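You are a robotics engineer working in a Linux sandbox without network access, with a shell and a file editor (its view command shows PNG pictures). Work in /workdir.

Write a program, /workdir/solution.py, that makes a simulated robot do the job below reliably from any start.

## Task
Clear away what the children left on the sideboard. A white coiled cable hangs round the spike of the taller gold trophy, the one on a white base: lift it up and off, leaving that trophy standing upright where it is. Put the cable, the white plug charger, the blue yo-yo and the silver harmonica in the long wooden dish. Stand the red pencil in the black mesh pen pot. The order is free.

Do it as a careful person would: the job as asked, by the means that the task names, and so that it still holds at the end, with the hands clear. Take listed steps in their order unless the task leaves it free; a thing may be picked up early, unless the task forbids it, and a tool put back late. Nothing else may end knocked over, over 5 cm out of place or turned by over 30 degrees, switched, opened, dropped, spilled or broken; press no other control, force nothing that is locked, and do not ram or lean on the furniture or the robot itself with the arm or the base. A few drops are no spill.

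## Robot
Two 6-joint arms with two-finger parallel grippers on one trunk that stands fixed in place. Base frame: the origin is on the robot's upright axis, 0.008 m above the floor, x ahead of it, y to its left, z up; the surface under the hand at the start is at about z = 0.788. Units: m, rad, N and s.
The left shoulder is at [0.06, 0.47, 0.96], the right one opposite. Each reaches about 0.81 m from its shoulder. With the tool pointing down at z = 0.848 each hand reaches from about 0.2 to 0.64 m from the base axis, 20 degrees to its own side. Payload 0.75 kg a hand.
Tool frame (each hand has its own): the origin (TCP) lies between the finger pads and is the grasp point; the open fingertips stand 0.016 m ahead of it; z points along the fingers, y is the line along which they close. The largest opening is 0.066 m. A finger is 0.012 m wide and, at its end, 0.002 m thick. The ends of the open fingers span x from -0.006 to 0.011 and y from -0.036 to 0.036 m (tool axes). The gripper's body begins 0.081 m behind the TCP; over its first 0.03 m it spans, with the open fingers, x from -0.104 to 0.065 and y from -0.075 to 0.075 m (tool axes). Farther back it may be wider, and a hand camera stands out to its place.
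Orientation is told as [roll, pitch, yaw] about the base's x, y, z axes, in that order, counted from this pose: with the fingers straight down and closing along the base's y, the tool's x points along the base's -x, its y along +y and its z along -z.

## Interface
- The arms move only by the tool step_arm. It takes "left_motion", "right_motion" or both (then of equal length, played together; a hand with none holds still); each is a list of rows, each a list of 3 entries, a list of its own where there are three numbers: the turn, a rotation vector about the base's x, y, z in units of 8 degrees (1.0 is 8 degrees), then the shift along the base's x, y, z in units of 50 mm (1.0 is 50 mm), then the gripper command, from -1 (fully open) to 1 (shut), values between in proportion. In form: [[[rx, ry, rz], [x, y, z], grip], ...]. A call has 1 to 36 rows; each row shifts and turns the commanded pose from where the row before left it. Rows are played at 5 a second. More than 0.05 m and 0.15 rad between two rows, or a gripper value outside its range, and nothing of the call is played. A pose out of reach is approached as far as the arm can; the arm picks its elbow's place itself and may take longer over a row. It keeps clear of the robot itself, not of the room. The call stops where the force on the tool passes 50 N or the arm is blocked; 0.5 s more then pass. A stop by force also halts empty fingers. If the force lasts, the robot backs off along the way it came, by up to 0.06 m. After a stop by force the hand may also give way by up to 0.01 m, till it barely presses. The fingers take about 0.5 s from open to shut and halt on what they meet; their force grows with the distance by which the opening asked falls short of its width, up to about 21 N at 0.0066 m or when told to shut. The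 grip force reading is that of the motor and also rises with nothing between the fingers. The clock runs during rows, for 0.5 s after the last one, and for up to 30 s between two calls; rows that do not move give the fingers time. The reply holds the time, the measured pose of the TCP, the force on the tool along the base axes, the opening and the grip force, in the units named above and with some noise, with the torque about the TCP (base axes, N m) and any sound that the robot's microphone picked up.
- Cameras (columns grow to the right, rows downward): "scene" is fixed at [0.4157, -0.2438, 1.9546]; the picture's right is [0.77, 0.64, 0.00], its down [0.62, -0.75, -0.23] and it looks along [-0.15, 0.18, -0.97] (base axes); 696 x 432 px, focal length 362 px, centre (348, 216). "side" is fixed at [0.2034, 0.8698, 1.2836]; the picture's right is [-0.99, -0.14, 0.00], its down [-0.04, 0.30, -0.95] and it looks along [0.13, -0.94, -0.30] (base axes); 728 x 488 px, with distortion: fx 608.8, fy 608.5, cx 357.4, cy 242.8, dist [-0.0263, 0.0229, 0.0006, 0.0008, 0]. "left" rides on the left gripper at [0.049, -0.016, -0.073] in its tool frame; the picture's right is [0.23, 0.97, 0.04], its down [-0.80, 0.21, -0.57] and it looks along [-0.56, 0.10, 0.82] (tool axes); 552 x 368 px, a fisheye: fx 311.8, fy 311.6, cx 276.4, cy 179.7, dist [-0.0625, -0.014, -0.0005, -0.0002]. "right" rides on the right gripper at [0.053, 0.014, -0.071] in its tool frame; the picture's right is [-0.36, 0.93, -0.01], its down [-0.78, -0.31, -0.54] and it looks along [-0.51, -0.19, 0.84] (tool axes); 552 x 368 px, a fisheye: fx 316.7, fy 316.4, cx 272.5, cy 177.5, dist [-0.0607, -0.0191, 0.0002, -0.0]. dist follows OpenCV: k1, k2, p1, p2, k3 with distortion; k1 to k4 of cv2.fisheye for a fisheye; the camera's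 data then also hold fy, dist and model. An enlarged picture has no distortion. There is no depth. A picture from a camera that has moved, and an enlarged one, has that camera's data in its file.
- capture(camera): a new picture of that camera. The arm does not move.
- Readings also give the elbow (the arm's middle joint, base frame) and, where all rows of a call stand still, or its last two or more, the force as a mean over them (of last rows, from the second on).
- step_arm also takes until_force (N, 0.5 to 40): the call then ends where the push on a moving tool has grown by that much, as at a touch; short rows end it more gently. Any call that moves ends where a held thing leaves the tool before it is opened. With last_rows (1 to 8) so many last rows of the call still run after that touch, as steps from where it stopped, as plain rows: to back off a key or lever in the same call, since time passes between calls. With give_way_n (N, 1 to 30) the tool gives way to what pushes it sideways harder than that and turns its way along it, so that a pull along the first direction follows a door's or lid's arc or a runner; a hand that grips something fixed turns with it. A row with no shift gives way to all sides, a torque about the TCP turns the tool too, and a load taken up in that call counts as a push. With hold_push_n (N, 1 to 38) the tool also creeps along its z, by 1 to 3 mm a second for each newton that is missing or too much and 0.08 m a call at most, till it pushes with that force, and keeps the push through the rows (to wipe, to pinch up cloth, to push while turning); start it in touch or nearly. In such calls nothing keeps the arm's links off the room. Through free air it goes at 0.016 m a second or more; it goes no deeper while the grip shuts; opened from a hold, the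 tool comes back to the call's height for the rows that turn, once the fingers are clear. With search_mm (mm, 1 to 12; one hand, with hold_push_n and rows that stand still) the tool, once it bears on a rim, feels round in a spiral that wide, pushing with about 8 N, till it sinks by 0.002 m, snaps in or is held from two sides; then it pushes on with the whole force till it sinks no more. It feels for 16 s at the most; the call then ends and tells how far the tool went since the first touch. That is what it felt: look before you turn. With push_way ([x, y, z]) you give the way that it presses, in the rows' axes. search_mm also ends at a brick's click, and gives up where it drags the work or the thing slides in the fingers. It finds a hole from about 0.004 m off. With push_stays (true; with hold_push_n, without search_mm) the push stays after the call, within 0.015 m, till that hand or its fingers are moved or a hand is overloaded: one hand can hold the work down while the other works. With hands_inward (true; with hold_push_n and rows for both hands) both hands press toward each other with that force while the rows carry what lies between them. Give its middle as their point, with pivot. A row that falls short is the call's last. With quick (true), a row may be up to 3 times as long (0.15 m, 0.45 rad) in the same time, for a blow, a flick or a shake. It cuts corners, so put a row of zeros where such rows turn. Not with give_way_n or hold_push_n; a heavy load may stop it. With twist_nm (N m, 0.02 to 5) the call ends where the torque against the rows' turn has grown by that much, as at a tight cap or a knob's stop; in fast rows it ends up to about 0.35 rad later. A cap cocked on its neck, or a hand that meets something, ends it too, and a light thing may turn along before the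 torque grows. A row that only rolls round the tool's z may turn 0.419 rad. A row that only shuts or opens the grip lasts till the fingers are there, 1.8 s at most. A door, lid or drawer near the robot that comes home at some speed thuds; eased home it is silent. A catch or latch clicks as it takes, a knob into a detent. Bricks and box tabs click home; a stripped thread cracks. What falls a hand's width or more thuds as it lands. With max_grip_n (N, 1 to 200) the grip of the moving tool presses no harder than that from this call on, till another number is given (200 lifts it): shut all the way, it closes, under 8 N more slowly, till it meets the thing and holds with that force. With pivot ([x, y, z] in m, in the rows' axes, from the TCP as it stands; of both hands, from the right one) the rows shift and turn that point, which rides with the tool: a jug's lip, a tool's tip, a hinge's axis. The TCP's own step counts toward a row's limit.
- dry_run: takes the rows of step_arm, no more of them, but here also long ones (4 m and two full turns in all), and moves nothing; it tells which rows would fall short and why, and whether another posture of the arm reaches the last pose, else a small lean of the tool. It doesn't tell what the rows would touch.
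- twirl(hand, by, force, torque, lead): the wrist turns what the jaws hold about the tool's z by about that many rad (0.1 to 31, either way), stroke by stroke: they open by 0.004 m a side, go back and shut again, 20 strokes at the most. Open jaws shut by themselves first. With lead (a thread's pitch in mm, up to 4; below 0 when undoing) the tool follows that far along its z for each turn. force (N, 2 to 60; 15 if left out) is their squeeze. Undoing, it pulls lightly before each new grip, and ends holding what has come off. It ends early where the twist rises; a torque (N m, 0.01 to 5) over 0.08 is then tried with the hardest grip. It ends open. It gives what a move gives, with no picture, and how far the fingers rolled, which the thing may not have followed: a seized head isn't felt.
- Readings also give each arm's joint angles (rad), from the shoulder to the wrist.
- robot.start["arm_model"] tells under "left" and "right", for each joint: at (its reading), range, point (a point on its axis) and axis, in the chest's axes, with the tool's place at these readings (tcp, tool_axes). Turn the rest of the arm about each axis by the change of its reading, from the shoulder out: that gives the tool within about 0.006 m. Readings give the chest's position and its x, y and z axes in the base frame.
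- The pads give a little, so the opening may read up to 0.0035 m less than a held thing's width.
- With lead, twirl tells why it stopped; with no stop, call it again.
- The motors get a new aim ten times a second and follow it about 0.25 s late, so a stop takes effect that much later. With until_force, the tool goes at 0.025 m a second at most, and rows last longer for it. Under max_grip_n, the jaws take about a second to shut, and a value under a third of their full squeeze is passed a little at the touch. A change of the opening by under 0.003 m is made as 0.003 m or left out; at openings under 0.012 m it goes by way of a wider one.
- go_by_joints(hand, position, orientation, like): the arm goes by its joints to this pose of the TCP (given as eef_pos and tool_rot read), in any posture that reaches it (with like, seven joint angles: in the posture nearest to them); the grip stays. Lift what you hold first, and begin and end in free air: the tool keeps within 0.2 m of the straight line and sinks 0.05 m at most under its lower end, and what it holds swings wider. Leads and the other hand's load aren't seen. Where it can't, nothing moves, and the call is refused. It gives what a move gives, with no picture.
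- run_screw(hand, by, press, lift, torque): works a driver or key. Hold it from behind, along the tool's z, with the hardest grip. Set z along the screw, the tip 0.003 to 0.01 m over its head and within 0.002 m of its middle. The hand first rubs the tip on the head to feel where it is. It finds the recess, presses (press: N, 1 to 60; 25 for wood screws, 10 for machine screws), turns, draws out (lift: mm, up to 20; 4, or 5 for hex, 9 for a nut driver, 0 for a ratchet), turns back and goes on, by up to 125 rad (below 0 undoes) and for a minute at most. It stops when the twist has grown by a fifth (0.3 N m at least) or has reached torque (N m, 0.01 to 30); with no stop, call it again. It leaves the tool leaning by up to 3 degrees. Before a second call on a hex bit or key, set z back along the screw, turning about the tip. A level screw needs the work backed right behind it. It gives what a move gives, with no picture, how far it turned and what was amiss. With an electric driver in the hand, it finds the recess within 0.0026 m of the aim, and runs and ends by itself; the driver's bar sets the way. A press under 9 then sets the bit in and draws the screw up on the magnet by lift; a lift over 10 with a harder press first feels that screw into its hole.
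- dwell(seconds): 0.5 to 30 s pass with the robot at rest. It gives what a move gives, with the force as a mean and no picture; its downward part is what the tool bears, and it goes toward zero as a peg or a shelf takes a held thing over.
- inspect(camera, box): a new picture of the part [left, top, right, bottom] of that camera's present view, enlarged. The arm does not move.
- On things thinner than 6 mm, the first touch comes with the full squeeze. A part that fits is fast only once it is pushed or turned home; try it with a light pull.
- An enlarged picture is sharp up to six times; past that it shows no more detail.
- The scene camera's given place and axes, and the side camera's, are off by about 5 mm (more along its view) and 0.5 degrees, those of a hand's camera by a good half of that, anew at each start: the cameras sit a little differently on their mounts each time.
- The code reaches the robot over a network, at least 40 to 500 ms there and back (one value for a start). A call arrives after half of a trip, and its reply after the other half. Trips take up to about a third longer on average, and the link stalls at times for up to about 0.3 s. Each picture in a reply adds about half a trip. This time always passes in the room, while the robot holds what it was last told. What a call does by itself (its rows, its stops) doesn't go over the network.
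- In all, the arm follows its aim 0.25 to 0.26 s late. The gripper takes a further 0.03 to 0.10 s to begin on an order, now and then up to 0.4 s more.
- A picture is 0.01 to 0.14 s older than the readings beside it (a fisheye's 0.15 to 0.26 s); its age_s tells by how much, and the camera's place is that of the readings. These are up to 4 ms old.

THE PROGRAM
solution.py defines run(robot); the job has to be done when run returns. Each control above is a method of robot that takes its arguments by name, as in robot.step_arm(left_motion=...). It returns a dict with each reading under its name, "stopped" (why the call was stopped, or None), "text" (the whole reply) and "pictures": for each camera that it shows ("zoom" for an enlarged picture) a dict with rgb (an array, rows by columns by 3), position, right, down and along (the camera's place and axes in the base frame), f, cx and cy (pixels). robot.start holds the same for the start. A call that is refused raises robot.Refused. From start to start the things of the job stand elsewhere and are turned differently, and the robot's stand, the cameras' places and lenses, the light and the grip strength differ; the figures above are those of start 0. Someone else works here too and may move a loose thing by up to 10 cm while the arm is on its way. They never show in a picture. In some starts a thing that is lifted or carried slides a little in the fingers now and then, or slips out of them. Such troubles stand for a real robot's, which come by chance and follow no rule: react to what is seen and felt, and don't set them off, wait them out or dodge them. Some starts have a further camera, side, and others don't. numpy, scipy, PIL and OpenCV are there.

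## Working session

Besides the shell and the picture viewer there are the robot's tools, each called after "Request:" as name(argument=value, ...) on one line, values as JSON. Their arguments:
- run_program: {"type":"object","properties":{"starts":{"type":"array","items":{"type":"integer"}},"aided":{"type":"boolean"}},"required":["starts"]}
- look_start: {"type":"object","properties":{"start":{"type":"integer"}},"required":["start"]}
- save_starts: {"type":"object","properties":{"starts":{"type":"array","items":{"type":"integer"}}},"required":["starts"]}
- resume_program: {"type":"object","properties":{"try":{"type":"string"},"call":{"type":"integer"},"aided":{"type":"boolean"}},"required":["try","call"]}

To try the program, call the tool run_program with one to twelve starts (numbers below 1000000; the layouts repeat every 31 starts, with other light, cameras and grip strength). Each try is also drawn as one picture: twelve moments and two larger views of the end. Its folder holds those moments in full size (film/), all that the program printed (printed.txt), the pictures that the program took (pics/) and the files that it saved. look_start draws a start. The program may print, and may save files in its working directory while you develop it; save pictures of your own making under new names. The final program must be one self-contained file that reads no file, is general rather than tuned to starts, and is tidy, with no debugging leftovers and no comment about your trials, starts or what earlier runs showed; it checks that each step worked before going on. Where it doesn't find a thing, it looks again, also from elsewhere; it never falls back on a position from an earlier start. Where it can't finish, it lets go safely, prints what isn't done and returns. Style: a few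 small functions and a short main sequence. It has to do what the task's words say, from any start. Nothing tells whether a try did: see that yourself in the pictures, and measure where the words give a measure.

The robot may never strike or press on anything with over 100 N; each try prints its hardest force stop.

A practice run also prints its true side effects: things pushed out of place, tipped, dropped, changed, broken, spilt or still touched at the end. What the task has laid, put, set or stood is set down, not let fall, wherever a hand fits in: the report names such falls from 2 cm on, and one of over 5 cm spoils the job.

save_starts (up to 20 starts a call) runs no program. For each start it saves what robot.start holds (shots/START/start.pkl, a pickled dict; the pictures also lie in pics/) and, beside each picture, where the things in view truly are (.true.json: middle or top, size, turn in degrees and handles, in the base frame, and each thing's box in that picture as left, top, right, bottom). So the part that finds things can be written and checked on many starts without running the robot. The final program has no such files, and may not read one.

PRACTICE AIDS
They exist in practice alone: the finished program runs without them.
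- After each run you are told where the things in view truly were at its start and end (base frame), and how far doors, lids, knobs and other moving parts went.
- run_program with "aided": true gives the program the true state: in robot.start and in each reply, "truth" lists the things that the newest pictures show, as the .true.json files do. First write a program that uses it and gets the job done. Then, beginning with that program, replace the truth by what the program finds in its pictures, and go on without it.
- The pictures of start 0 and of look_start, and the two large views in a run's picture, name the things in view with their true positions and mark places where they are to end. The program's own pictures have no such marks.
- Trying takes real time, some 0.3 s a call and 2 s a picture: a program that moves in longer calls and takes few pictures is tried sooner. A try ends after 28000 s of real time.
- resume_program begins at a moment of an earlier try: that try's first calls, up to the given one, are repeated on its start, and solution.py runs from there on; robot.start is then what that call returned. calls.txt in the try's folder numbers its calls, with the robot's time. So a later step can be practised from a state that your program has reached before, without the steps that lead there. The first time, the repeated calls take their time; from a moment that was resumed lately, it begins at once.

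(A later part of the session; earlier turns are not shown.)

```bash
cd /workdir && cat src/e_arm.py src/f_calib.py
```

```text
# ---------------------------------------------------------------- The arms

UPPER_ARM, CRANK, FOREARM, HAND = np.hypot(0.3, 0.06), np.arctan2(0.06, 0.3), 0.3, 0.2
LOWEST, HIGHEST = np.array([[-2.0, -1.7, 0.53, -2.85, 0.25, -2.9], [2.0, 1.19, 2.85, 2.85, 2.1, 2.9]])
SHOULDERS = {"left": np.array([0.06, 0.47, 0.96]), "right": np.array([0.06, -0.47, 0.96])}
WIDEST = 0.066
FINGERTIPS = np.array([3, 0, 16]) * MM
# Balls (x, y, z, radius; tool axes) that fill a shut finger and, with some room to spare, the gripper's body.
FINGER = MM * np.array([[0, 1.5, 14, 2], [7, 1.5, 14, 2], [-2, 3, 7, 3], [8, 3, 7, 3], [-4, 5, 0, 4], [8, 5, 0, 4],
                        [-6, 8, -10, 6], [9, 8, -10, 6], [-9, 11, -22, 8], [10, 11, -22, 8],
                        [-15, 16, -40, 12], [14, 16, -40, 12], [-12, 18, -60, 13], [8, 18, -60, 13]])
BODY = MM * np.array([[x, y, -85, 27] for x in (-16, 4) for y in (-60, -30, 0, 30, 60)]
                     + [[-86, 0, -112, 42], [-50, 0, -120, 28], [-10, 0, -118, 46], [0, 0, -155, 52], [0, 0, -200, 50]])


def chain(joints):
    """The TCP's place and axes, the elbow and the wrist, all counted from the shoulder."""
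    yaw, lift, bend, *wrist_joints = np.moveaxis(joints, -1, 0)
    elbow = UPPER_ARM * turn("zy", yaw, lift + CRANK)[..., 2]
    forearm = turn("zy", yaw, lift + bend)
    wrist = elbow + FOREARM * forearm[..., 2]
    axes = forearm @ turn("zyz", *wrist_joints)
    return wrist + HAND * axes[..., 2], axes, elbow, wrist


def solve(place, axes):
    """The joints for a TCP pose counted from the shoulder. Out of reach, the elbow passes its limit."""
    x, y, z = np.moveaxis(place - HAND * axes[..., 2], -1, 0)
    stretch = (x * x + y * y + z * z - UPPER_ARM ** 2 - FOREARM ** 2) / (2 * UPPER_ARM * FOREARM)
    yaw, bend = np.arctan2(y, x), np.arccos(np.clip(stretch, -1, 1))
    lift = np.arctan2(np.hypot(x, y), z) - np.arctan2(FOREARM * np.sin(bend), UPPER_ARM + FOREARM * np.cos(bend))
    hand = np.swapaxes(turn("zy", yaw, lift + bend), -1, -2) @ axes
    return vectors(yaw, lift - CRANK, bend + CRANK - excess(stretch, 1), np.arctan2(hand[..., 1, 2], hand[..., 0, 2]),
                   np.arccos(np.clip(hand[..., 2, 2], -1, 1)), np.arctan2(hand[..., 2, 1], -hand[..., 2, 0]))


def lead(joints, sense):
    """How far the command must lie ahead of joints that move in the given sense: sag and friction."""
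    _, axes, elbow, wrist = chain(joints * [0, 1, 1, 1, 1, 1])
    on_shoulder, on_elbow = wrist[0] + 0.05 * axes[0, 2], wrist[0] - elbow[0] + 0.07 * axes[0, 2]
    friction = np.array([0.18, 0.15 + 2.1 * on_shoulder, 0.43, 0.24, 0.2, 0.2])
    return np.radians(sense * friction - [0, 2.95 * on_shoulder, 1.3 * on_elbow, 0, 0, 0])


def steps_of(joints):
    """The TCP's turns and shifts between successive rows of joints."""
    places, axes, *_ = chain(np.array(joints))
    return Rotation.from_matrix(axes[1:] @ np.swapaxes(axes[:-1], 1, 2)).as_rotvec(), np.diff(places, axis=0)


class Arm:
    """One arm: where it truly is, and moves that make up for its soft joints."""

    def __init__(self, robot, side):
        self.robot, self.side, self.reply = robot, side, robot.start
        self.sign = 1 if side == "left" else -1
        self.shoulder = SHOULDERS[side]
        self.errors = np.zeros(15)  # of the joints, the shoulder's place, and the camera's place and turn
        self.command, self.sense = self.joints + lead(self.joints, 0), np.zeros(6)
        self.opening, self.trail = WIDEST, []
        self.picture = robot.start["pictures"][side]
        (place, axes, *_), (eye, camera) = chain(self.joints), camera_frame(self.picture)
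        self.mount = (eye - place - self.shoulder) @ axes, axes.T @ camera
        self.parked = solve(np.array([0.02, -0.22 * self.sign, 0.09]), turn("zy", -1.48 * self.sign, np.pi))

    @property
    def joints(self):
        axes = turn("zyxy", *self.reply[self.side + "_tool_rot"][::-1], np.pi)
        return solve(self.reply[self.side + "_eef_pos"] - self.shoulder, axes)

    @property
    def width(self):
        return self.reply[self.side + "_gripper_width"]

    @property
    def place(self):
        return self.tool(self.joints)[0]

    def tool(self, joints):
        """The true place and axes of the TCP at these joint readings."""
        place, axes, *_ = chain(joints + self.errors[:6])
        return place + self.shoulder + self.errors[6:9], axes

    def joints_for(self, place, axes):
        return solve(place - self.shoulder - self.errors[6:9], axes) - self.errors[:6]

    def camera(self, joints):
        place, axes = self.tool(joints)
        return place + axes @ (self.mount[0] + self.errors[9:12]), axes @ turn("xyz", *self.errors[12:]) @ self.mount[1]

    def fingers(self, opening):
        spread = np.multiply.outer(opening, [[0, 0.5, 0]])
        return np.concatenate([(FINGER[:, :3] + spread) * [1, side, 1] for side in (1, -1)], axis=-2)

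    def blind_spots(self, opening):
        """The mask of the hand camera's picture that the fingers and the lens's rim hide."""
        size = self.picture["rgb"].shape[:2]
        skin = (FINGER[:, 3, None, None] + 2 * MM) * np.vstack([np.eye(3), -np.eye(3)])
        hulls = [(half[:, None] + skin)[:-2].reshape(-1, 3) for half in np.split(self.fingers(opening), 2)]
        mask = paint(size, [lens(self.picture, (hull - self.mount[0]) @ self.mount[1]) for hull in hulls])
        return grow(mask, 3) | (length(vectors(*np.indices(size)) - np.divide(size, 2)) > 0.53 * size[1])

    def balls(self, joints, opening):
        """Middles and radii of balls that fill the fingers, the gripper, its camera and the arm."""
        place, axes, elbow, wrist = chain(joints + self.errors[:6])
        body = np.vstack([BODY, np.r_[self.mount[0] - 0.005 * self.mount[1][:, 2], 0.017]])
        links = [elbow + share * (wrist - elbow) for share in np.arange(0, 0.9, 0.11)] + [0.6 * elbow, 0.8 * elbow]
        middles = np.concatenate([placed(self.fingers(opening), place, axes), placed(body[:, :3], place, axes),
                                  np.stack(links, axis=-2)], axis=-2)
        return middles + self.shoulder + self.errors[6:9], np.r_[FINGER[:, 3], FINGER[:, 3], body[:, 3], [0.042] * len(links)]

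    def gaps(self, room, joints, opening, without=None):
        """The gap between each of those balls and the nearest thing, the table or the robot itself."""
        points, radii = self.balls(joints, opening)
        x, y, z = np.moveaxis(points, -1, 0)
        table = z - room.table + np.where(radii < 7 * MM, 0.012, 0)  # fingertips may touch it
        trunk = np.maximum(x - 0.18, np.minimum(z - 0.87, self.sign * y + 0.12))
        base = np.maximum(length(points[..., :2] - self.shoulder[:2]) - 0.09, z - 1.0)
        return np.minimum.reduce([room.distance(points, without), table, trunk, base]) - radii

    def play(self, steps):
        """Send rows of turns and shifts. True if all of them were played."""
        rows = [[(spin / np.radians(8)).tolist(), (shift / 0.05).tolist(), 1 - 2 * self.opening / WIDEST]
                for spin, shift in steps]
        for first in range(0, len(rows), 36):
            try:
                self.reply = self.robot.step_arm(**{self.side + "_motion": rows[first:first + 36]})
            except self.robot.Refused:
                return False
            if self.reply["stopped"] or "out of reach" in self.reply["text"]:
                return False
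        return True

    def follow(self, path, touching=False):
        """Go through these joints, one set a row. True if nothing stopped the arm."""
        commands = [self.command]
        for joints, step in zip(path, np.diff(path, axis=0, prepend=[self.joints])):
            self.sense = np.clip(self.sense + step / 0.001, -1, 1)
            aim = joints + lead(joints, self.sense)
            turns, shifts = steps_of(np.linspace(commands[-1], aim, 9))
            parts = int(8 * max(length(turns).max() / 0.135, length(shifts).max() / 0.045)) + 1
            commands += list(np.linspace(commands[-1], aim, parts + 1)[1:])
        if not self.play(zip(*steps_of(commands))):
            self.command = self.joints + lead(self.joints, 0)
            return False
        # Rows are relative, so a miss in free air tells that the command lies elsewhere than it was thought to.
        self.command = commands[-1] + (0 if touching else 0.4) * (self.joints - path[-1])
        return True

    def swing(self, joints, pace=1.0):
        """Go to these joints, turning each one evenly, with a soft start and end."""
        self.trail.append(self.joints)
        turns, shifts = steps_of(np.linspace(self.joints, joints, 9))
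        count = int(max(length(turns).sum() / 0.095, length(shifts).sum() / 0.03) / pace) + 2
        share = np.linspace(0, 1, count + 1)[1:, None]
        return self.follow(self.joints + (share - 0.07 * np.sin(2 * np.pi * share)) * (joints - self.joints))

    def slide(self, place, axes, stages=1, touching=False):
        """Go straight to this pose, in stages that each correct the last. False if something is in the way."""
        start, start_axes = self.tool(self.joints)
        spin = Rotation.from_matrix(axes @ start_axes.T).as_rotvec()
        count = int(max(length(place - start) / 0.009, length(spin) / 0.05) / stages) + 1
        for shares in np.linspace(0, 1, stages * count + 1)[1:].reshape(stages, count, 1):
            places = start + shares * (place - start)
            path = self.joints_for(places, Rotation.from_rotvec(shares * spin).as_matrix() @ start_axes)
            path = np.unwrap([self.joints, *path], axis=0)[1:]
            may_touch = touching and shares[-1] == 1
            played = self.follow(np.clip(path, LOWEST - 0.1, HIGHEST + 0.03), may_touch)
            if not played or length(self.place - places[-1]) > (0.009 if may_touch else 0.014):
                return False
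        return True

    def grip(self, opening):
        self.opening = float(np.clip(opening, 0, WIDEST))
        self.play(np.zeros((2, 2, 3)))

    def fold(self):
        """Draw the hand straight back to the shoulder, then park it over the robot's own deck."""
        yaw = self.joints[0]
        self.swing(solve(np.array([0.2 * np.cos(yaw), 0.2 * np.sin(yaw), 0.18]), turn("y", np.pi)))
        self.swing(self.parked)

    def look(self, room):
        self.reply = self.robot.dwell(seconds=0.5)
        picture, joints = self.robot.capture(camera=self.side)["pictures"][self.side], self.joints
        return View(picture, lambda: self.camera(joints), self.blind_spots(self.width), room.table_points())


def strain(joints, margin=0.0):
    """By how much joints lie outside their range."""
    return (excess(joints + margin - HIGHEST) + excess(LOWEST + margin - joints)).sum(axis=-1)


def route(room, arm, start, goal, load=None, margin=0.02):
    """Joint waypoints from start to goal that keep clear of everything, or None.

    A load is the name of the held thing and its corners in tool axes; it is kept over the table."""
    def clearance(joints):
        gap = arm.gaps(room, joints, WIDEST if load is None else arm.width, load and load[0]).min(axis=-1)
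        if load:
            corners = placed(load[1], *arm.tool(joints))
            gap = np.minimum.reduce([gap, room.distance(corners, load[0]).min(axis=-1),
                                     corners[..., 2].min(axis=-1) - room.table, room.depth(corners).mean(axis=-1)])
        return gap

    def is_free(first, second):
        joints = np.linspace(first, second, int(length((second - first) * levers) / 0.008) + 2)
        needed = (ends + 0.2 * length((joints[:, None] - nodes[:2]) * levers)).min(axis=1)
        return (clearance(joints) > np.minimum(needed, margin)).all()

    levers = np.array([0.55, 0.55, 0.4, 0.2, 0.22, 0.12])
    nodes = start + RANDOM.random((500, 1)) * (goal - start) + RANDOM.normal(size=(500, 6)) * RANDOM.uniform(0.05, 0.6, (500, 1))
    nodes = np.vstack([start, goal, *arm.trail[-12:], nodes[(strain(nodes) == 0) & (clearance(nodes) > margin + 0.005)][:150]])
    ends = clearance(nodes[:2]) - 2 * MM
    costs, cleared = length((nodes[:, None] - nodes) * levers) + 0.05, set()
    for _ in range(400):
        before = dijkstra(costs, indices=1, return_predecessors=True)[1]
        if before[0] < 0:
            break
        way = [0]
        while way[-1] != 1:
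            way.append(before[way[-1]])
        blocked = next((leg for leg in zip(way, way[1:]) if leg not in cleared and not is_free(*nodes[list(leg)])), None)
        if blocked is None:
            return nodes[way[1:]]
        cleared.update(zip(way, way[1:way.index(blocked[1])]))
        costs[blocked] = costs[blocked[::-1]] = np.inf
    return None


def travel(room, arm, goal, load=None, margin=0.02):
    """Take the arm to these joints by a clear way. True if it got there."""
    for room_to_spare in (margin, margin / 2):
        way = route(room, arm, arm.joints, goal, load, room_to_spare)
        if way is not None:
            return all(arm.swing(joints, 0.7 if load else 1.0) for joints in way)
    return False


def park(room, arm):
    """Take the arm out of the scene camera's way."""
    for _ in range(3):
        if abs(arm.joints - arm.parked).max() < 0.1 or travel(room, arm, arm.parked):
            return
        place, axes = arm.tool(arm.joints)
        arm.slide(place + 0.02 * (UP - axes[:, 2]), axes)


# ---------------------------------------------------------------- Looking with the hands; calibration

ARM_DOUBT = np.r_[np.radians([0.4, 0.4, 0.4, 3, 3, 3]), [0.02] * 3, [2.5 * MM] * 3, np.radians([0.25] * 3)]
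ROOM_DOUBT = np.r_[5 * MM, 5 * MM, 8 * MM, np.radians([0.4] * 3), 8 * MM]
TIP_CORNERS = np.array([[10, 33, 15.5], [10, -33, 15.5]]) * MM


def viewpoints(room, arm, targets, count, nearest, farthest, margin):
    """Joints from which the hand camera sees as many of the targets as it can, each from another side."""
    tries = 20000
    axes = turn("zyz", *RANDOM.uniform([-np.pi, 1.5, -np.pi], [np.pi, np.pi, np.pi], (tries, 3)).T)
    aims = targets[RANDOM.integers(len(targets), size=(2, tries))].mean(axis=0)
    sight = RANDOM.uniform(nearest, farthest, (tries, 1)) * unit(RANDOM.normal([-0.25, 0, 1], [0.1, 0.15, 0], (tries, 3)))
    joints = arm.joints_for(aims - (axes @ (arm.mount[0] + sight)[..., None])[..., 0], axes)
    from_above = (axes[:, 2] * unit(sight)).sum(axis=1) < -0.6
    joints = joints[from_above & (strain(joints, 0.05) == 0) & (abs(joints[:, 3]) < 1.5)][:1500]
    joints = joints[arm.gaps(room, joints, WIDEST).min(axis=1) > margin + 0.01]
    eyes, cameras = arm.camera(joints)
    rays = targets - eyes[:, None]
    pixels = np.moveaxis(lens(arm.picture, rays @ cameras), -1, 0)[::-1]
    seen = ndimage.map_coordinates(ndimage.binary_dilation(arm.blind_spots(WIDEST), iterations=35, border_value=1),
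                                   pixels, order=0, cval=1) == 0
    if "trophy" in room.things:
        on_the_way = eyes[:, None] + np.linspace(0, 0.75, 16)[:, None, None, None] * rays
        seen &= room.things["trophy"].distance(on_the_way).min(axis=0) > 0.02
    worth = np.sqrt((seen * np.minimum(farthest / length(rays), 1) ** 2).sum(axis=1))
    joints, eyes, worth = joints[worth > 0], eyes[worth > 0], worth[worth > 0]
    marks, novelty, chosen = np.hstack([joints[:, 3:] * [1, 1, 0.4], 6 * eyes]), np.full(len(joints), 1.5), []
    for _ in range(min(count, len(joints))):
        chosen.append(np.argmax(worth * novelty))
        novelty = np.minimum(novelty, length(marks - marks[chosen[-1]]))
    return sorted(joints[chosen], key=lambda each: each[5] + each[3])


def look_at(room, arm, targets, count, nearest=0.18, farthest=0.3, margin=0.02):
    """Views of the targets from several sides."""
    return [arm.look(room) for joints in viewpoints(room, arm, np.array(targets), count, nearest, farthest, margin)
            if travel(room, arm, joints, margin=margin)]


def fingertip_pixels(arm, views):
    """Where the hand camera sees the corners of the open fingertips: they are dark in every view."""
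    brightest = np.percentile([picture["rgb"].max(axis=2) for picture in [arm.picture, *(view.picture for view in views)]], 80, axis=0)
    found = []
    for corner in TIP_CORNERS:
        tip, root = lens(arm.picture, (corner * [[1, 1, 1], [0.3, 1.15, 0]] - arm.mount[0]) @ arm.mount[1])
        patch = cv2.resize(cv2.getRectSubPix(np.float32(brightest), (61, 61), tuple(tip)), None, fx=3, fy=3)
        labels, _ = ndimage.label(patch <= np.percentile(patch, [2, 70]) @ [0.6, 0.4])
        finger = np.argwhere(labels == np.bincount(labels[labels > 0]).argmax())[:, ::-1]
        found.append(tip + (finger[np.argmax(finger @ (tip - root))] - 91) / 3)
    return np.array(found)


def landmarks(thing):
    """Points on a thing that any view of it pins down."""
    ends = {"pencil": [-0.05, 0.05], "harmonica": [-0.03, 0.03]}.get(thing.name, [0.0])
    return placed(vectors(ends, 0, thing.shape.points[0, 2]), thing.origin, thing.axes)


def sightings(room, views, names, doubt):
    """For each landmark in each view: the view, its name, its height and its direction from the camera."""
    found = []
    for view in views:
        eye, axes = view.locate()
        for name in names:
            thing = room.things[name]
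            if view.look_up(view.hidden, thing.origin[None])[0] and doubt < 0.01:
                continue
            if doubt > 0.01:
                thing = find(name, view, room.table, length(AREA[..., :2] - thing.origin[:2]) < doubt)
            else:
                thing = fit(thing, [view], shift=doubt, scale=0.01)
            rim = thing and silhouette(thing.shape, thing.pose[None], view)[0]
            if thing and thing.score > SEEN and view.look_up(view.hidden, rim).mean() < 0.4:
                found += [(view, (name, i), point[2] - room.table, (point - eye) @ axes)
                          for i, point in enumerate(sorted(landmarks(thing), key=lambda p: p @ room.things[name].axes[:, 0]))]
    return found


def adjust(room, arms, seen, tips):
    """Find the errors of arms and cameras that make all sightings agree. Returns the middle miss."""
    keys = sorted({key for _, key, _, _ in seen})
    places = np.array([landmarks(room.things[name])[i, :2] for name, i in keys])
    home = solve(np.array([0.24, 0, 0.2]), turn("y", np.pi))  # the readings are truest in this posture

    def misses(values):
        room.errors, arms[0].errors, arms[1].errors, shifts = np.split(values, [7, 22, 37])
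        spots = dict(zip(keys, places + shifts.reshape(-1, 2)))
        cameras = {view: view.locate() for view in {view for view, *_ in seen}}
        result = [room.errors / ROOM_DOUBT]
        for arm, pixels in zip(arms, tips):
            eye, axes = arm.camera(home)
            result += [arm.errors / ARM_DOUBT, (arm.tool(home)[0] - arm.shoulder - chain(home)[0]) / (2.5 * MM),
                       (lens(arm.picture, (placed(TIP_CORNERS, *arm.tool(home)) - eye) @ axes) - pixels).ravel() / 1.2]
        rays = np.array([(np.r_[spots[key], room.table + height] - cameras[view][0]) @ cameras[view][1]
                         for view, key, height, _ in seen])
        off = (rays - length(rays)[:, None] * unit(np.array([ray for *_, ray in seen]))) / MM
        return np.concatenate(result + [(off / (1 + (length(off)[:, None] / softness) ** 2) ** 0.35).ravel()])

    values = np.r_[room.errors, arms[0].errors, arms[1].errors, np.zeros(places.size)]
    for softness in (10, 1.5):
        values = least_squares(misses, values, x_scale=0.01, max_nfev=15).x
    return np.median(length(misses(values)[-3 * len(seen):].reshape(-1, 3))) * MM


def calibrate(room, arms):
    """Look at the small things with both hands, and learn where the hands and cameras truly are."""
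    names = [name for name in JOBS if name != "cable" and name in room.things]
    views, tips = [], []
    for arm in arms:
        own = look_at(room, arm, [point for name in names for point in landmarks(room.things[name])], 6, margin=0.04)
        views, tips = views + own, tips + [fingertip_pixels(arm, own)]
        travel(room, arm, arm.parked, margin=0.04)
    scene = room.view.uncovered()
    for doubt in (0.08, 5 * MM, 2 * MM):
        adjust(room, arms, sightings(room, views, names, doubt) + sightings(room, [scene], names, 2 * MM), tips)
        for name in names:
            room.things[name].pose[2] = room.table
            room.things[name] = fit(room.things[name], [scene], shift=8 * MM, tries=1000)
    room.things = {name: room.things[name] for name in names}
```

```bash
cd /workdir && cat src/g_plan.py
```

```text
# ---------------------------------------------------------------- Planning a move

# A move is a row of numbers, each within plus or minus its limit. The price is the cost of using all of that.
LIMITS, PRICES = np.array([
    (7, 0), (1, 1), (1.05, 1), (0.3, 1.5), (0.75, 3), (1, 1),  # the grip: heading, where along, lean, cant, skew, height
    (0.4, 0.5), (0.4, 0.5), (0.5, 0.3), (0.05, 1), (0.05, 1),  # the lift: turns about x, y and z, shifts along x and y
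    (1, 0), (1, 0), (1, 0), (0.25, 1), (0.25, 1), (7, 0)]).T  # the new place: two coordinates, extra height, three turns
LEAN, GRIP, LIFT, PUT = 2, slice(0, 6), slice(6, 11), slice(11, 17)
HOVER, GRIPPED, FREED, LIFTED, ABOVE, SET_DOWN, WITHDRAWN = range(7)
FLOORS = {"table": 0.0, "dish": 0.009, "pen pot": 0.002}
SLOTS = {"yo-yo": 0.073, "charger": 0.015, "harmonica": -0.055, "cable": -0.045}  # places along the dish
SPARE = 0.014  # by how much the jaws open wider than the thing
WORKABLE = 24  # the highest cost of a move that is still made


def jaws(thing, spare, skew=0.0):
    """The opening that leaves this much to spare round a thing. Only the charger may be taken askew."""
    across = thing.shape.width * thing.scale + 0.03 * abs(skew) * (thing.name == "charger")
    return np.minimum(across + spare, WIDEST)


def hold_on(thing, heading, along, lean, cant, skew, height):
    """The TCP's place and axes for a grip, in the thing's own axes."""
    _, half_length, half_width, *_, top, _ = thing.shape.blocks[0] * thing.scale
    if thing.shape.attitudes is OBLONG:
        heading = np.pi * np.round(heading / np.pi) + skew * (thing.name == "charger")
    if thing.name == "cable":
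        contact = turn("z", heading)[:, :, 1] * np.copysign(0.03 * thing.scale, along)[:, None] + UP * top / 2
    else:
        contact = vectors(along * excess(half_length, half_width + 0.3 * excess(half_length, 0.03)), 0,
                          top / 2 + 0.25 * abs(height) * excess(top, 0.008))
    lowest, leaning, canting = {"pencil": (-1.5 * MM, 0.85, 0.4), "cable": (1.5 * MM, 0.75, 0.6)}.get(thing.name, (4 * MM, 1, 1))
    axes = turn("zxy", heading, cant * canting, np.pi - lean * leaning)
    corner = abs(axes[:, 2, 0]) * 5.5 * MM + abs(axes[:, 2, 1]) * jaws(thing, 0.008, skew) / 2
    past_contact = np.minimum((top / 2 - lowest - corner) / -axes[:, 2, 2], 0.018)
    tips = contact + excess(past_contact)[:, None] * axes[:, :, 2] + (excess(-past_contact) * -axes[:, 2, 2])[:, None] * UP
    if thing.name == "cable":  # leaning fingers pinch the top of the coil, short of the tips
        tips += 7 * MM * axes[:, :, 2] * [1, 1, 0]
    return tips - axes @ FINGERTIPS, axes


def lifted(room, thing, tilt_x, tilt_y, spin, x, y):
    """Two poses of the thing on its way up. The hanging cable is centred on the spike and raised past its tip."""
    if not room.hangs(thing):
        return [(thing.origin + vectors(x, y, z), turn("xyz", *share * np.array([tilt_x, tilt_y, spin])) @ thing.axes)
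                for z, share in ((0.016, 0.15), (0.06, 0.7))]
    trophy = room.things["trophy"]
    over_tip = SPIKE_HEIGHT * trophy.scale + 0.022 + 0.035 * np.hypot(tilt_x, tilt_y)
    return [(trophy.origin + UP * (CUP_HEIGHT * trophy.scale + 0.025), turn("xyz", *thing.pose[3:6] * [0.6, 0.6, 1])),
            (trophy.origin + UP * over_tip[:, None], turn("xyz", tilt_x, tilt_y, thing.pose[5] + spin))]


def laid(room, thing, goal, along, u, v, extra, tilt_x, tilt_y, yaw):
    """The thing's origin and axes when it is let go. In the pen pot the end that is held is up."""
    axes = turn("xyzy", tilt_x, tilt_y, yaw, np.copysign(np.pi / 2 * (goal == "pen pot"), -along))
    if goal == "table":
        y = 0.35 * v
        spot = vectors(room.edge[0] + room.edge[1] * y + 0.19 + 0.14 * u, y, room.table)
    else:
        reach = (0.11, 0.04) if goal == "dish" else (0.005, 0.005)
        spot = placed(vectors(u * reach[0], v * reach[1], 0), room.things[goal].origin, room.things[goal].axes)
    bottom = (axes[:, 2] @ np.vstack([*thing.hulls()]).T).min(axis=1)
    return spot + UP * (FLOORS[goal] + 3 * MM + 0.035 * excess(extra) - bottom)[:, None], axes


def waypoints(room, thing, goal, choices):
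    """For each choice, the TCP's places and axes from HOVER to WITHDRAWN, and the thing's corners in tool axes."""
    hold, hold_axes = hold_on(thing, *choices[:, GRIP].T)
    spot, spot_axes = laid(room, thing, goal, choices[:, 1], *choices[:, PUT].T)
    above = spot + UP * {"table": 0.04, "dish": 0.06, "pen pot": 0.115}[goal]
    poses = [(thing.origin, thing.axes)] * 2 + lifted(room, thing, *choices[:, LIFT].T) + [(above, spot_axes)] + [(spot, spot_axes)] * 2
    places = np.stack([origin + (axes @ hold[:, :, None])[:, :, 0] for origin, axes in poses], axis=1)
    tools = np.stack([axes @ hold_axes for _, axes in poses], axis=1)
    places[:, [HOVER, WITHDRAWN]] += 0.06 * unit(0.5 * UP - tools[..., 2][:, [HOVER, WITHDRAWN]])
    return places, tools, (np.vstack([*thing.hulls()]) - hold[:, None]) @ hold_axes


def awkwardness(room, arm, thing, goal, choices, first):
    """The cost of moves, from the given waypoint on, for being out of reach, for a poor grip and for a poor place."""
    places, tools, corners = waypoints(room, thing, goal, choices)
    joints = arm.joints_for(places, tools)
    jumps = excess(abs(np.diff(joints, axis=1)), 0.9).sum(axis=2) * (np.arange(WITHDRAWN) != LIFTED)
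    used = abs(choices / LIMITS) * (np.arange(len(LIMITS)) >= (PUT.start if first else 0))
    cost = 1000 * np.hstack([strain(joints, 0.03)[:, first:], jumps[:, first:], excess(used, 1)]).sum(axis=1)
    cost += used ** 2 @ PRICES
    cost += (1 + tools[:, [HOVER, ABOVE], 2] @ arm.mount[1][:, 2]).sum(axis=1)  # the camera should look down
    cost += (excess(0.85 - joints[:, [GRIPPED, SET_DOWN], 2]) ** 2).sum(axis=1) / 0.09  # a straight arm is unsteady
    cost += (8 if thing.name == "cable" else 20) * excess(choices[:, PUT][:, 2])
    cost += 0.1 * abs(joints[:, ABOVE] - joints[:, LIFTED])[:, 3:].sum(axis=1)
    lying = placed(corners, places[:, SET_DOWN], tools[:, SET_DOWN])
    if goal == "dish":
        dish = room.things["dish"]
        along, across, _ = np.moveaxis((lying - dish.origin) @ dish.axes * np.sign(dish.axes[1, 0]), -1, 0)
        cost += 50 * abs(along.mean(axis=1) - SLOTS[thing.name] * dish.scale) + 300 * excess(np.ptp(across, axis=1), 0.09)
        cost += 20 * excess(room.in_dish(lying).max(axis=1), 0.75)
    if goal == "table":  # well onto the sideboard, and handy for the right arm
        way = lying.mean(axis=1) - SHOULDERS["right"]
        cost += 25 * excess(length(way[:, :2]), 0.45) + 300 * excess(0.04 - room.depth(lying).min(axis=1))
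        if thing.shape.attitudes is OBLONG:
            cost += 2 * (unit(way) * tools[:, SET_DOWN, :, 1]).sum(axis=1) ** 2
    return cost


def tightness(room, arm, thing, goal, choices, first):
    """The cost of moves, from the given waypoint on, for coming close to things."""
    places, tools, corners = waypoints(room, thing, goal, choices)
    stops, spares = np.array([[0, 1], [0.5, SPARE], [0.8, SPARE], [1, SPARE], [2, 0], [2.4, 0], [2.7, 0], [3, 0],
                              [4, 0], [4.4, 0], [4.7, 0], [5, SPARE], [5.3, SPARE], [6, SPARE]]).T
    shares = excess(1 - abs(stops[:, None] - np.arange(7)))
    joints = shares @ arm.joints_for(places, tools)
    gaps = arm.gaps(room, joints, jaws(thing, spares, choices[:, 4:5]), thing.name)
    fingers, body = gaps[..., :2 * len(FINGER)].min(axis=-1), gaps[..., 2 * len(FINGER):].min(axis=-1)
    load = room.distance(placed(corners[:, None], *arm.tool(joints[:, 4:12])), thing.name).min(axis=2)
    rising, sinking = load[:, :4].min(axis=1), load[:, 4:].min(axis=1)
    cost = 10 * excess(1 - sinking / MM) + 2 * np.exp(-excess(sinking) / (3 * MM))
    if first == HOVER and not room.hangs(thing):
        cost += 3 * excess(1 - rising / 0.012)
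    if goal == "table":
        cost += 12 * excess(1 - load[:, -1] / 0.04) ** 2
    for part in [stops >= ABOVE] + [stops <= LIFTED] * (first == HOVER):
        for gap, least in ((fingers[:, part].min(axis=1) / MM, 1.5), (body[:, part].min(axis=1) / MM, 6)):
            cost += 3 * excess(least - gap) + 2 * np.exp(-excess(gap, least) / (2 * least))
    return cost


@dataclass
class Move:
    """How an arm is to take a thing and put it in or on the goal."""
    arm: Arm
    thing: Thing
    goal: str
    choice: np.ndarray
    cost: float

    def poses(self, room):
        places, tools, _ = waypoints(room, self.thing, self.goal, self.choice[None])
        return list(zip(places[0], tools[0]))

    def load(self, room):
        return self.thing.name, waypoints(room, self.thing, self.goal, self.choice[None])[2][0]

    def result(self, room):
        """The thing as it will lie."""
        origins, axes = laid(room, self.thing, self.goal, *self.choice[np.r_[1, PUT], None])
        if self.goal == "pen pot":
            return Thing("pencil", STANDING_PENCIL, room.things["pen pot"].pose)
        return replace(self.thing, pose=np.r_[origins[0, :2], room.table + FLOORS[self.goal], 0, 0, self.choice[-1], self.thing.scale])


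def plan(room, arm, thing, goal, held=None):
    """The best move that can be found. If the thing is already held by a move, its grip is kept."""
    def cost(choices):
        return sum(part(room, arm, thing, goal, choices, first) for part in (awkwardness, tightness))

    first = ABOVE if held else HOVER
    spread = np.array([0.5, 0.4, 0.3, 0.1, 0.25, 0.4, 0.15, 0.15, 0.15, 0.012, 0.012, 0.25, 0.25, 0.2, 0.08, 0.08, 0.5])
    seeds = RANDOM.uniform(-1, 1, (24000, len(LIMITS))) * np.minimum(LIMITS, 6.3 * spread)
    if held:
        seeds[:, :PUT.start], spread[:PUT.start] = held.choice[:PUT.start], 0
    awkward = excess(awkwardness(room, arm, thing, goal, seeds, first), 12)
    seeds, rounds = seeds[np.argsort(awkward)[:500]], 35 if awkward.min() < 500 else 1
    for _ in range(3):
        choice, least = search(cost, seeds, spread, rounds, 20, 160, 0.15)
        if not 9 < least < 100:
            break
        seeds = np.vstack([choice, RANDOM.permutation(seeds)[::2]])
    return Move(arm, thing, goal, choice, least)


def best_move(room, arms, thing, held=None):
    """A move that takes a thing to its goal or else to where the right arm can go on. None if there is none."""
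    def cheapest(goal):
        return min((plan(room, arm, thing, goal, held) for arm in arms), key=lambda move: move.cost)

    moves = [cheapest(JOBS[thing.name])]
    # The cable goes into the dish last, on top of the rest, so from the trophy it is laid aside.
    detour = -WORKABLE if room.hangs(thing) else 6 if thing.origin[1] > 0 else WORKABLE
    if moves[0].cost > detour + 4 or moves[0].cost > WORKABLE:
        moves.append(cheapest("table"))
    return min((move for move in moves if move.cost < WORKABLE),
               key=lambda move: move.cost + detour * (move.goal == "table"), default=None)
```

```bash
cd /workdir && cat src/h_main.py src/z_dev.py dev/build.sh
```

```text
# ---------------------------------------------------------------- Doing the job

def study_trophy(room, arm):
    """Look at the trophy from several sides, to learn how high and how askew the coil hangs. True if it is seen."""
    cable, trophy = room.things["cable"], room.things["trophy"]
    close = look_at(room, arm, [cable.origin, cable.origin - 0.06 * UP], 3, 0.15, 0.26)
    views = [room.view.uncovered(), *close]
    cable.pose[3:5] = 0  # from above alone, a tilt can't be told from its opposite
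    room.things["cable"] = cable = aim_plugs(fit(cable, views, shift=4 * MM, lift=7 * MM, tilt=0.4, tries=9000), views)
    trophy.pose[6] = np.clip((cable.origin[2] - room.table) / CUP_HEIGHT, 0.94, 1.06)  # the coil rests on the cup
    room.things["trophy"] = fit(trophy, views, shift=8 * MM, yaw=0.6, scale=0, tries=2000)
    return any(contrast(cable.shape, cable.pose[None], view, 2.2 * MM)[0] > SEEN - 0.1 for view in close)


def look_for(room, arms, name):
    """Search with the hand cameras, above all where tall things hide the sideboard from the scene camera."""
    points = room.table_points()[::40]
    points = points[abs(points[:, 1]) < 0.45]
    hidden = points[room.view.look_up(room.view.hidden, points) > 0]
    for arm in arms:
        views = look_at(room, arm, np.vstack([RANDOM.permutation(part)[:20] for part in (points, hidden)]), 3, 0.22, 0.35)
        park(room, arm)
        for view in views:
            found = find(name, view, room.table, room.on_table(0.005))
            if found and sum(fit(found, [other]).score > SEEN for other in views) > 1:
                room.things[name] = room.settled(fit(found, views), views)
                return


def holds(arm, thing):
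    return 0.3 * thing.shape.width < arm.width < WIDEST - MM


def is_in_place(room, move):
    """Look at the thing from close by and correct its place. False if it isn't where it was expected."""
    if room.hangs(move.thing):
        return room.still_there("trophy", move.arm)
    seen = fit(move.thing, [move.arm.look(room)], scale=0.005)
    if seen.score < SEEN - 0.07 or length(seen.origin - move.thing.origin) > 0.014:
        room.missed(move.thing)
        return False
    move.thing = seen
    return True


def pick_up(room, move):
    """Grip the thing and lift it. True if the hand then holds it."""
    arm = move.arm
    arm.grip(WIDEST)
    if not travel(room, arm, arm.joints_for(*move.poses(room)[HOVER])) or not is_in_place(room, move):
        return False
    poses, opening = move.poses(room), jaws(move.thing, SPARE, move.choice[4])
    arm.grip(opening)
    if arm.slide(*poses[GRIPPED], stages=4, touching=True):
        arm.grip(0)
        if holds(arm, move.thing):
            arm.slide(*poses[FREED])
            arm.slide(*poses[LIFTED], stages=3 if room.hangs(move.thing) else 1)
            return holds(arm, move.thing)
    arm.grip(opening)
    arm.slide(*poses[HOVER])
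    return False


def hangs_straight(room, move):
    """Whether the held pencil sits in the fingers as it was gripped. If it has swivelled, the move is corrected."""
    view, swivels = room.scene_view(False, move.arm), np.linspace(-0.9, 0.9, 37)
    holds, axes = hold_on(move.thing, *(move.choice[GRIP] + np.outer(swivels, np.arange(6) == LEAN)).T)
    shaft = vectors(np.linspace(-0.063, 0.063, 22), 0, 3.5 * MM)
    shafts = placed((shaft - holds[:, None]) @ axes, *move.arm.tool(move.arm.joints))
    red = np.argwhere(view.tints[RED][::2, ::2] > 0.75)[:, ::-1] * 2
    gaps = np.minimum(length(view.pixels(shafts)[:, :, None] - red), 25)
    unexplained = gaps.min(axis=1).sum(axis=1) / max((gaps.min(axis=(0, 1)) < 25).sum(), 30)
    unseen = (gaps.min(axis=2, initial=25) * (1 - view.look_up(view.hidden, shafts))).mean(axis=1)
    swivel = swivels[np.argmin(unexplained + unseen + 3 * abs(swivels))]
    if abs(swivel) > 0.12:
        move.choice[LEAN] += swivel
    return abs(swivel) <= 0.12


def let_go(arm, place, axes):
    arm.grip(arm.width + SPARE)
    arm.slide(place, axes)


def leave(room, move):
    """Lower the held thing onto whatever is below it, and let go."""
    (place, axes), (name, corners) = move.arm.tool(move.arm.joints), move.load(room)
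    places = place - np.arange(0, 0.5, 2 * MM)[:, None] * UP
    corners = placed(corners, places, axes)
    free = np.minimum(room.distance(corners, name), corners[..., 2] - room.table).min(axis=1) > 3 * MM
    move.arm.slide(places[free.argmin()], axes, stages=6, touching=True)
    let_go(move.arm, place, axes)


def set_down(room, move):
    """Carry the held thing to its place, lower it and let go. If the place is no longer good, choose anew."""
    arm = move.arm
    for attempt in range(5):
        poses = move.poses(room)
        arrived = move.cost < WORKABLE and travel(room, arm, arm.joints_for(*poses[ABOVE]), move.load(room))
        ready = arrived and (move.goal == "table" or room.still_there(move.goal, arm))
        if ready and (move.goal != "pen pot" or hangs_straight(room, move)):
            arm.slide(*poses[SET_DOWN], stages=4, touching=True)
            if holds(arm, move.thing) and length(arm.place - poses[SET_DOWN][0]) < 0.015:
                let_go(arm, *poses[WITHDRAWN])
                room.things[move.thing.name] = move.result(room)
                return True
            arm.slide(*poses[ABOVE])
        if not holds(arm, move.thing):
            return False
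        move = attempt < 2 and best_move(room, [arm], move.thing, move) or plan(room, arm, move.thing, "table", move)
    leave(room, move)
    return False


def next_move(room, arms, name):
    """Find the thing and its goal, looking from elsewhere if need be, and plan its move."""
    for needed in (name, JOBS[name]):
        if needed not in room.things:
            look_for(room, arms, needed)
        if needed not in room.things:
            return None
    if room.hangs(room.things[name]) and not study_trophy(room, arms[0]):
        room.missed(room.things[name])
        return None
    return best_move(room, arms, room.things[name])


def carry_out(room, arms, move):
    """Make the move, with the other arm out of the way. True if the thing was set down."""
    for arm in arms:
        if arm is not move.arm:
            park(room, arm)
    done = pick_up(room, move) and set_down(room, move)
    if done and move.thing.name == "cable":
        room.may_hang = False
    return done


def run(robot):
    room, arms = Room(robot), [Arm(robot, "left"), Arm(robot, "right")]
    for arm in arms:
        arm.fold()
    for _ in range(3):
        if len(room.things) < len(SHAPES):
            room.survey()
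    calibrate(room, arms)
    room.survey()
    setbacks = dict.fromkeys(JOBS, 0.0)
    while waiting := [name for name in JOBS if not room.is_done(name) and setbacks[name] < 8]:
        name = min(waiting, key=lambda each: (setbacks[each] // 2, not room.hangs(room.things.get(each))))
        move = next_move(room, arms, name)
        setbacks[name] += 0.3 if move and carry_out(room, arms, move) else 1
        for arm in arms:
            park(room, arm)
        room.survey()
    for name, goal in JOBS.items():
        if not room.is_done(name):
            print(f"Not done: the {name} is not in the {goal}.")




# ================================================================ DEV ONLY
import pickle as _pickle, time as _time, traceback as _tb
np.set_printoptions(precision=1, suppress=True, linewidth=200)
_N={'dish':'carved wooden dish','pen pot':'pen pot','cable':'coiled cable','trophy':'trophy','yo-yo':'yo-yo','pencil':'coloured pencil','harmonica':'harmonica','charger':'plug charger'}
_TRUTH={}; _NOTES=[]; _STATE={'n':0,'t':0}
def _see(r):
    for o in r.get('truth') or []:
        _TRUTH['small trophy' if o['name']=='trophy' and o['size'][2]<.25 else o['name']]=o
def note(*a):
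    _NOTES.append('[%d %.1f] '%(_STATE['n'],_STATE['t'])+' '.join(str(x) for x in a))
class _Logged:
    def __init__(s,robot):
        s._r=robot; s.start=robot.start; s.Refused=robot.Refused; s.log=[('start',{},s._pack(robot.start))]; _see(robot.start)
    def _pack(s,r):
        r=dict(r)
        if r.get('pictures'):
            r['pictures']={k:dict(p,rgb=cv2.imencode('.png',p['rgb'],[cv2.IMWRITE_PNG_COMPRESSION,1])[1]) for k,p in r['pictures'].items()}
        return r
    def __getattr__(s,name):
        def call(**kw):
            r=getattr(s._r,name)(**kw); s.log.append((name,kw,s._pack(r))); _see(r)
            _STATE['n']+=1; _STATE['t']=r.get('t',_STATE['t'])
            if r.get('stopped') or 'reach' in r['text']: note('STOP',r.get('stopped'),[l for l in r['text'].split('\n') if 'reach' in l])
            return r
        return call
def report(room,arms):
    if not _TRUTH: return
    line='table %.1f'%((room.table-_TRUTH['carved wooden dish']['foot_top_z'][0])*1e3)
    for n,t in room.things.items():
        if _N[n] in _TRUTH:
            c=t.origin+t.axes[:,0]*{'pencil':.008,'charger':.007}.get(n,0)
            line+=' |%s %.2f %.0f %.0f'%(n[:3],t.score,*(c[:2]-_TRUTH[_N[n]]['centre'][:2])*1e3)
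    print(line)
    for a in arms: print(a.side,np.degrees(a.errors[:6]),a.errors[6:12]*1e3,np.degrees(a.errors[12:]))
def _trace(name,show):
    f=globals().get(name)
    if f is None: return
    def g(*a,**k):
        t0=_time.process_time(); r=f(*a,**k); note(name,show(r,*a,**k),'cpu %.1f'%(_time.process_time()-t0)); return r
    globals()[name]=g
_trace('route',lambda r,room,arm,*a,**k:(arm.side,None if r is None else len(r)))
_trace('adjust',lambda r,room,arms,seen,t:(len(seen),round(r*1e3,2)))
_trace('plan',lambda m,*a,**k:'%s %s %s %.1f'%(m.arm.side,m.thing.name,m.goal,m.cost))
for _n in('pick_up','set_down','look_for','study_trophy','calibrate','hangs_straight'): _trace(_n,lambda r,*a,**k:r)
_SNAP=[]; _ARMS=[]
def _th(t): return (t.name,-1 if t.shape is STANDING_PENCIL else SHAPES[t.name].index(t.shape),t.pose.copy(),t.score)
def _snap(tag,room,**k):
    _SNAP.append(dict(tag=tag,n=_STATE['n'],errors=room.errors.copy(),edge=room.edge.copy(),things=[_th(t) for t in room.things.values()],arms=[a.errors.copy() for a in _ARMS],flags=(room.may_hang,0),clutter=np.packbits(room.clutter<0),**k))
def _method(cls,name,after):
    f=getattr(cls,name)
    def g(s,*a,**k):
        r=f(s,*a,**k); after(r,s,*a,**k); return r
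    setattr(cls,name,g)
def _state(room):
    line=''
    for n in SHAPES:
        t=room.things.get(n)
        if t is None: line+=' |%s NONE'%n; continue
        line+=' |%s%s %.2f'%(n[:4],'*' if n in JOBS and room.is_done(n) else '',t.score)
        if _N[n] in _TRUTH: line+=' %.0f %.0f'%tuple(((t.origin+t.axes[:,0]*{'pencil':.008,'charger':.007}.get(n,0))[:2]-_TRUTH[_N[n]]['centre'][:2])*1e3)
    return line
_method(Arm,'__init__',lambda r,s,*a:_ARMS.append(s))
_method(Room,'survey',lambda r,s:(note('SURVEY',_state(s)),_snap('survey',s)))
_method(Room,'still_there',lambda r,s,n,a:(note('still_there',n,r),_snap('still',s)))
_method(Room,'missed',lambda r,s,t:note('MISSED',t.name))
_method(Arm,'slide',lambda r,s,p,R,**k:note('  slide',r,(s.place-p)*1e3,np.array(s.reply[s.side+'_wrist_force']),'w %.1f'%(s.width*1e3)))
_method(Arm,'grip',lambda r,s,o:note('  grip %.1f -> %.1f'%(o*1e3,s.width*1e3)))
_co=carry_out; _SUM=[]
def carry_out(room,arms,move):
    t=move.thing; note('MOVE',move.arm.side,t.name,move.goal,'%.1f'%move.cost,np.round(move.choice,2).tolist())
    _snap('move',room,move=(move.arm.side,_th(t),move.goal,move.choice.copy(),move.cost))
    r=_co(room,arms,move); note('END',r,'hover fix',(move.thing.origin-t.origin)*1e3,'%.2f'%move.thing.score); _snap('end',room,seen=_th(move.thing))
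    _SUM.append('%s:%s>%s%s'%(move.arm.side[0],t.name[:3],move.goal[:3],'' if r else ' FAIL')); return r
_pu=pick_up
def pick_up(room,move):
    r=_pu(room,move)
    if r and room.hangs(move.thing):
        move.arm.look(room); c=_TRUTH.get('coiled cable'); t=_TRUTH.get('trophy')
        if c and t: note('LIFTED centre over tip',(np.array(c['centre'])-[*t['centre'][:2],t['foot_top_z'][1]])*1e3)
    return r
_nm=next_move; _CNT=[0]
def next_move(room,arms,name):
    _CNT[0]+=1
    if _CNT[0]>13: raise Exception('dev cap')
    m=_nm(room,arms,name)
    if not m: _SUM.append('NOPLAN:'+name[:3]); _snap('noplan',room,name=name)
    return m
_run=run
def run(robot):
    rb=_Logged(robot)
    try: _run(rb)
    except Exception: print(_tb.format_exc()[-500:])
    print(' '.join(_SUM)); _pickle.dump(_SNAP,open('snap.pkl','wb')); _pickle.dump(rb.log,open('log.pkl','wb')); open('notes.txt','w').write('\n'.join(_NOTES)+'\n')
#!/bin/bash
cat /workdir/src/[a-y]_*.py > /workdir/dev/sol.py
if [ "$1" = dev ]; then cat /workdir/src/[a-z]_*.py > /workdir/solution.py; fi
if [ "$1" = final ]; then cp /workdir/dev/sol.py /workdir/solution.py; fi
```

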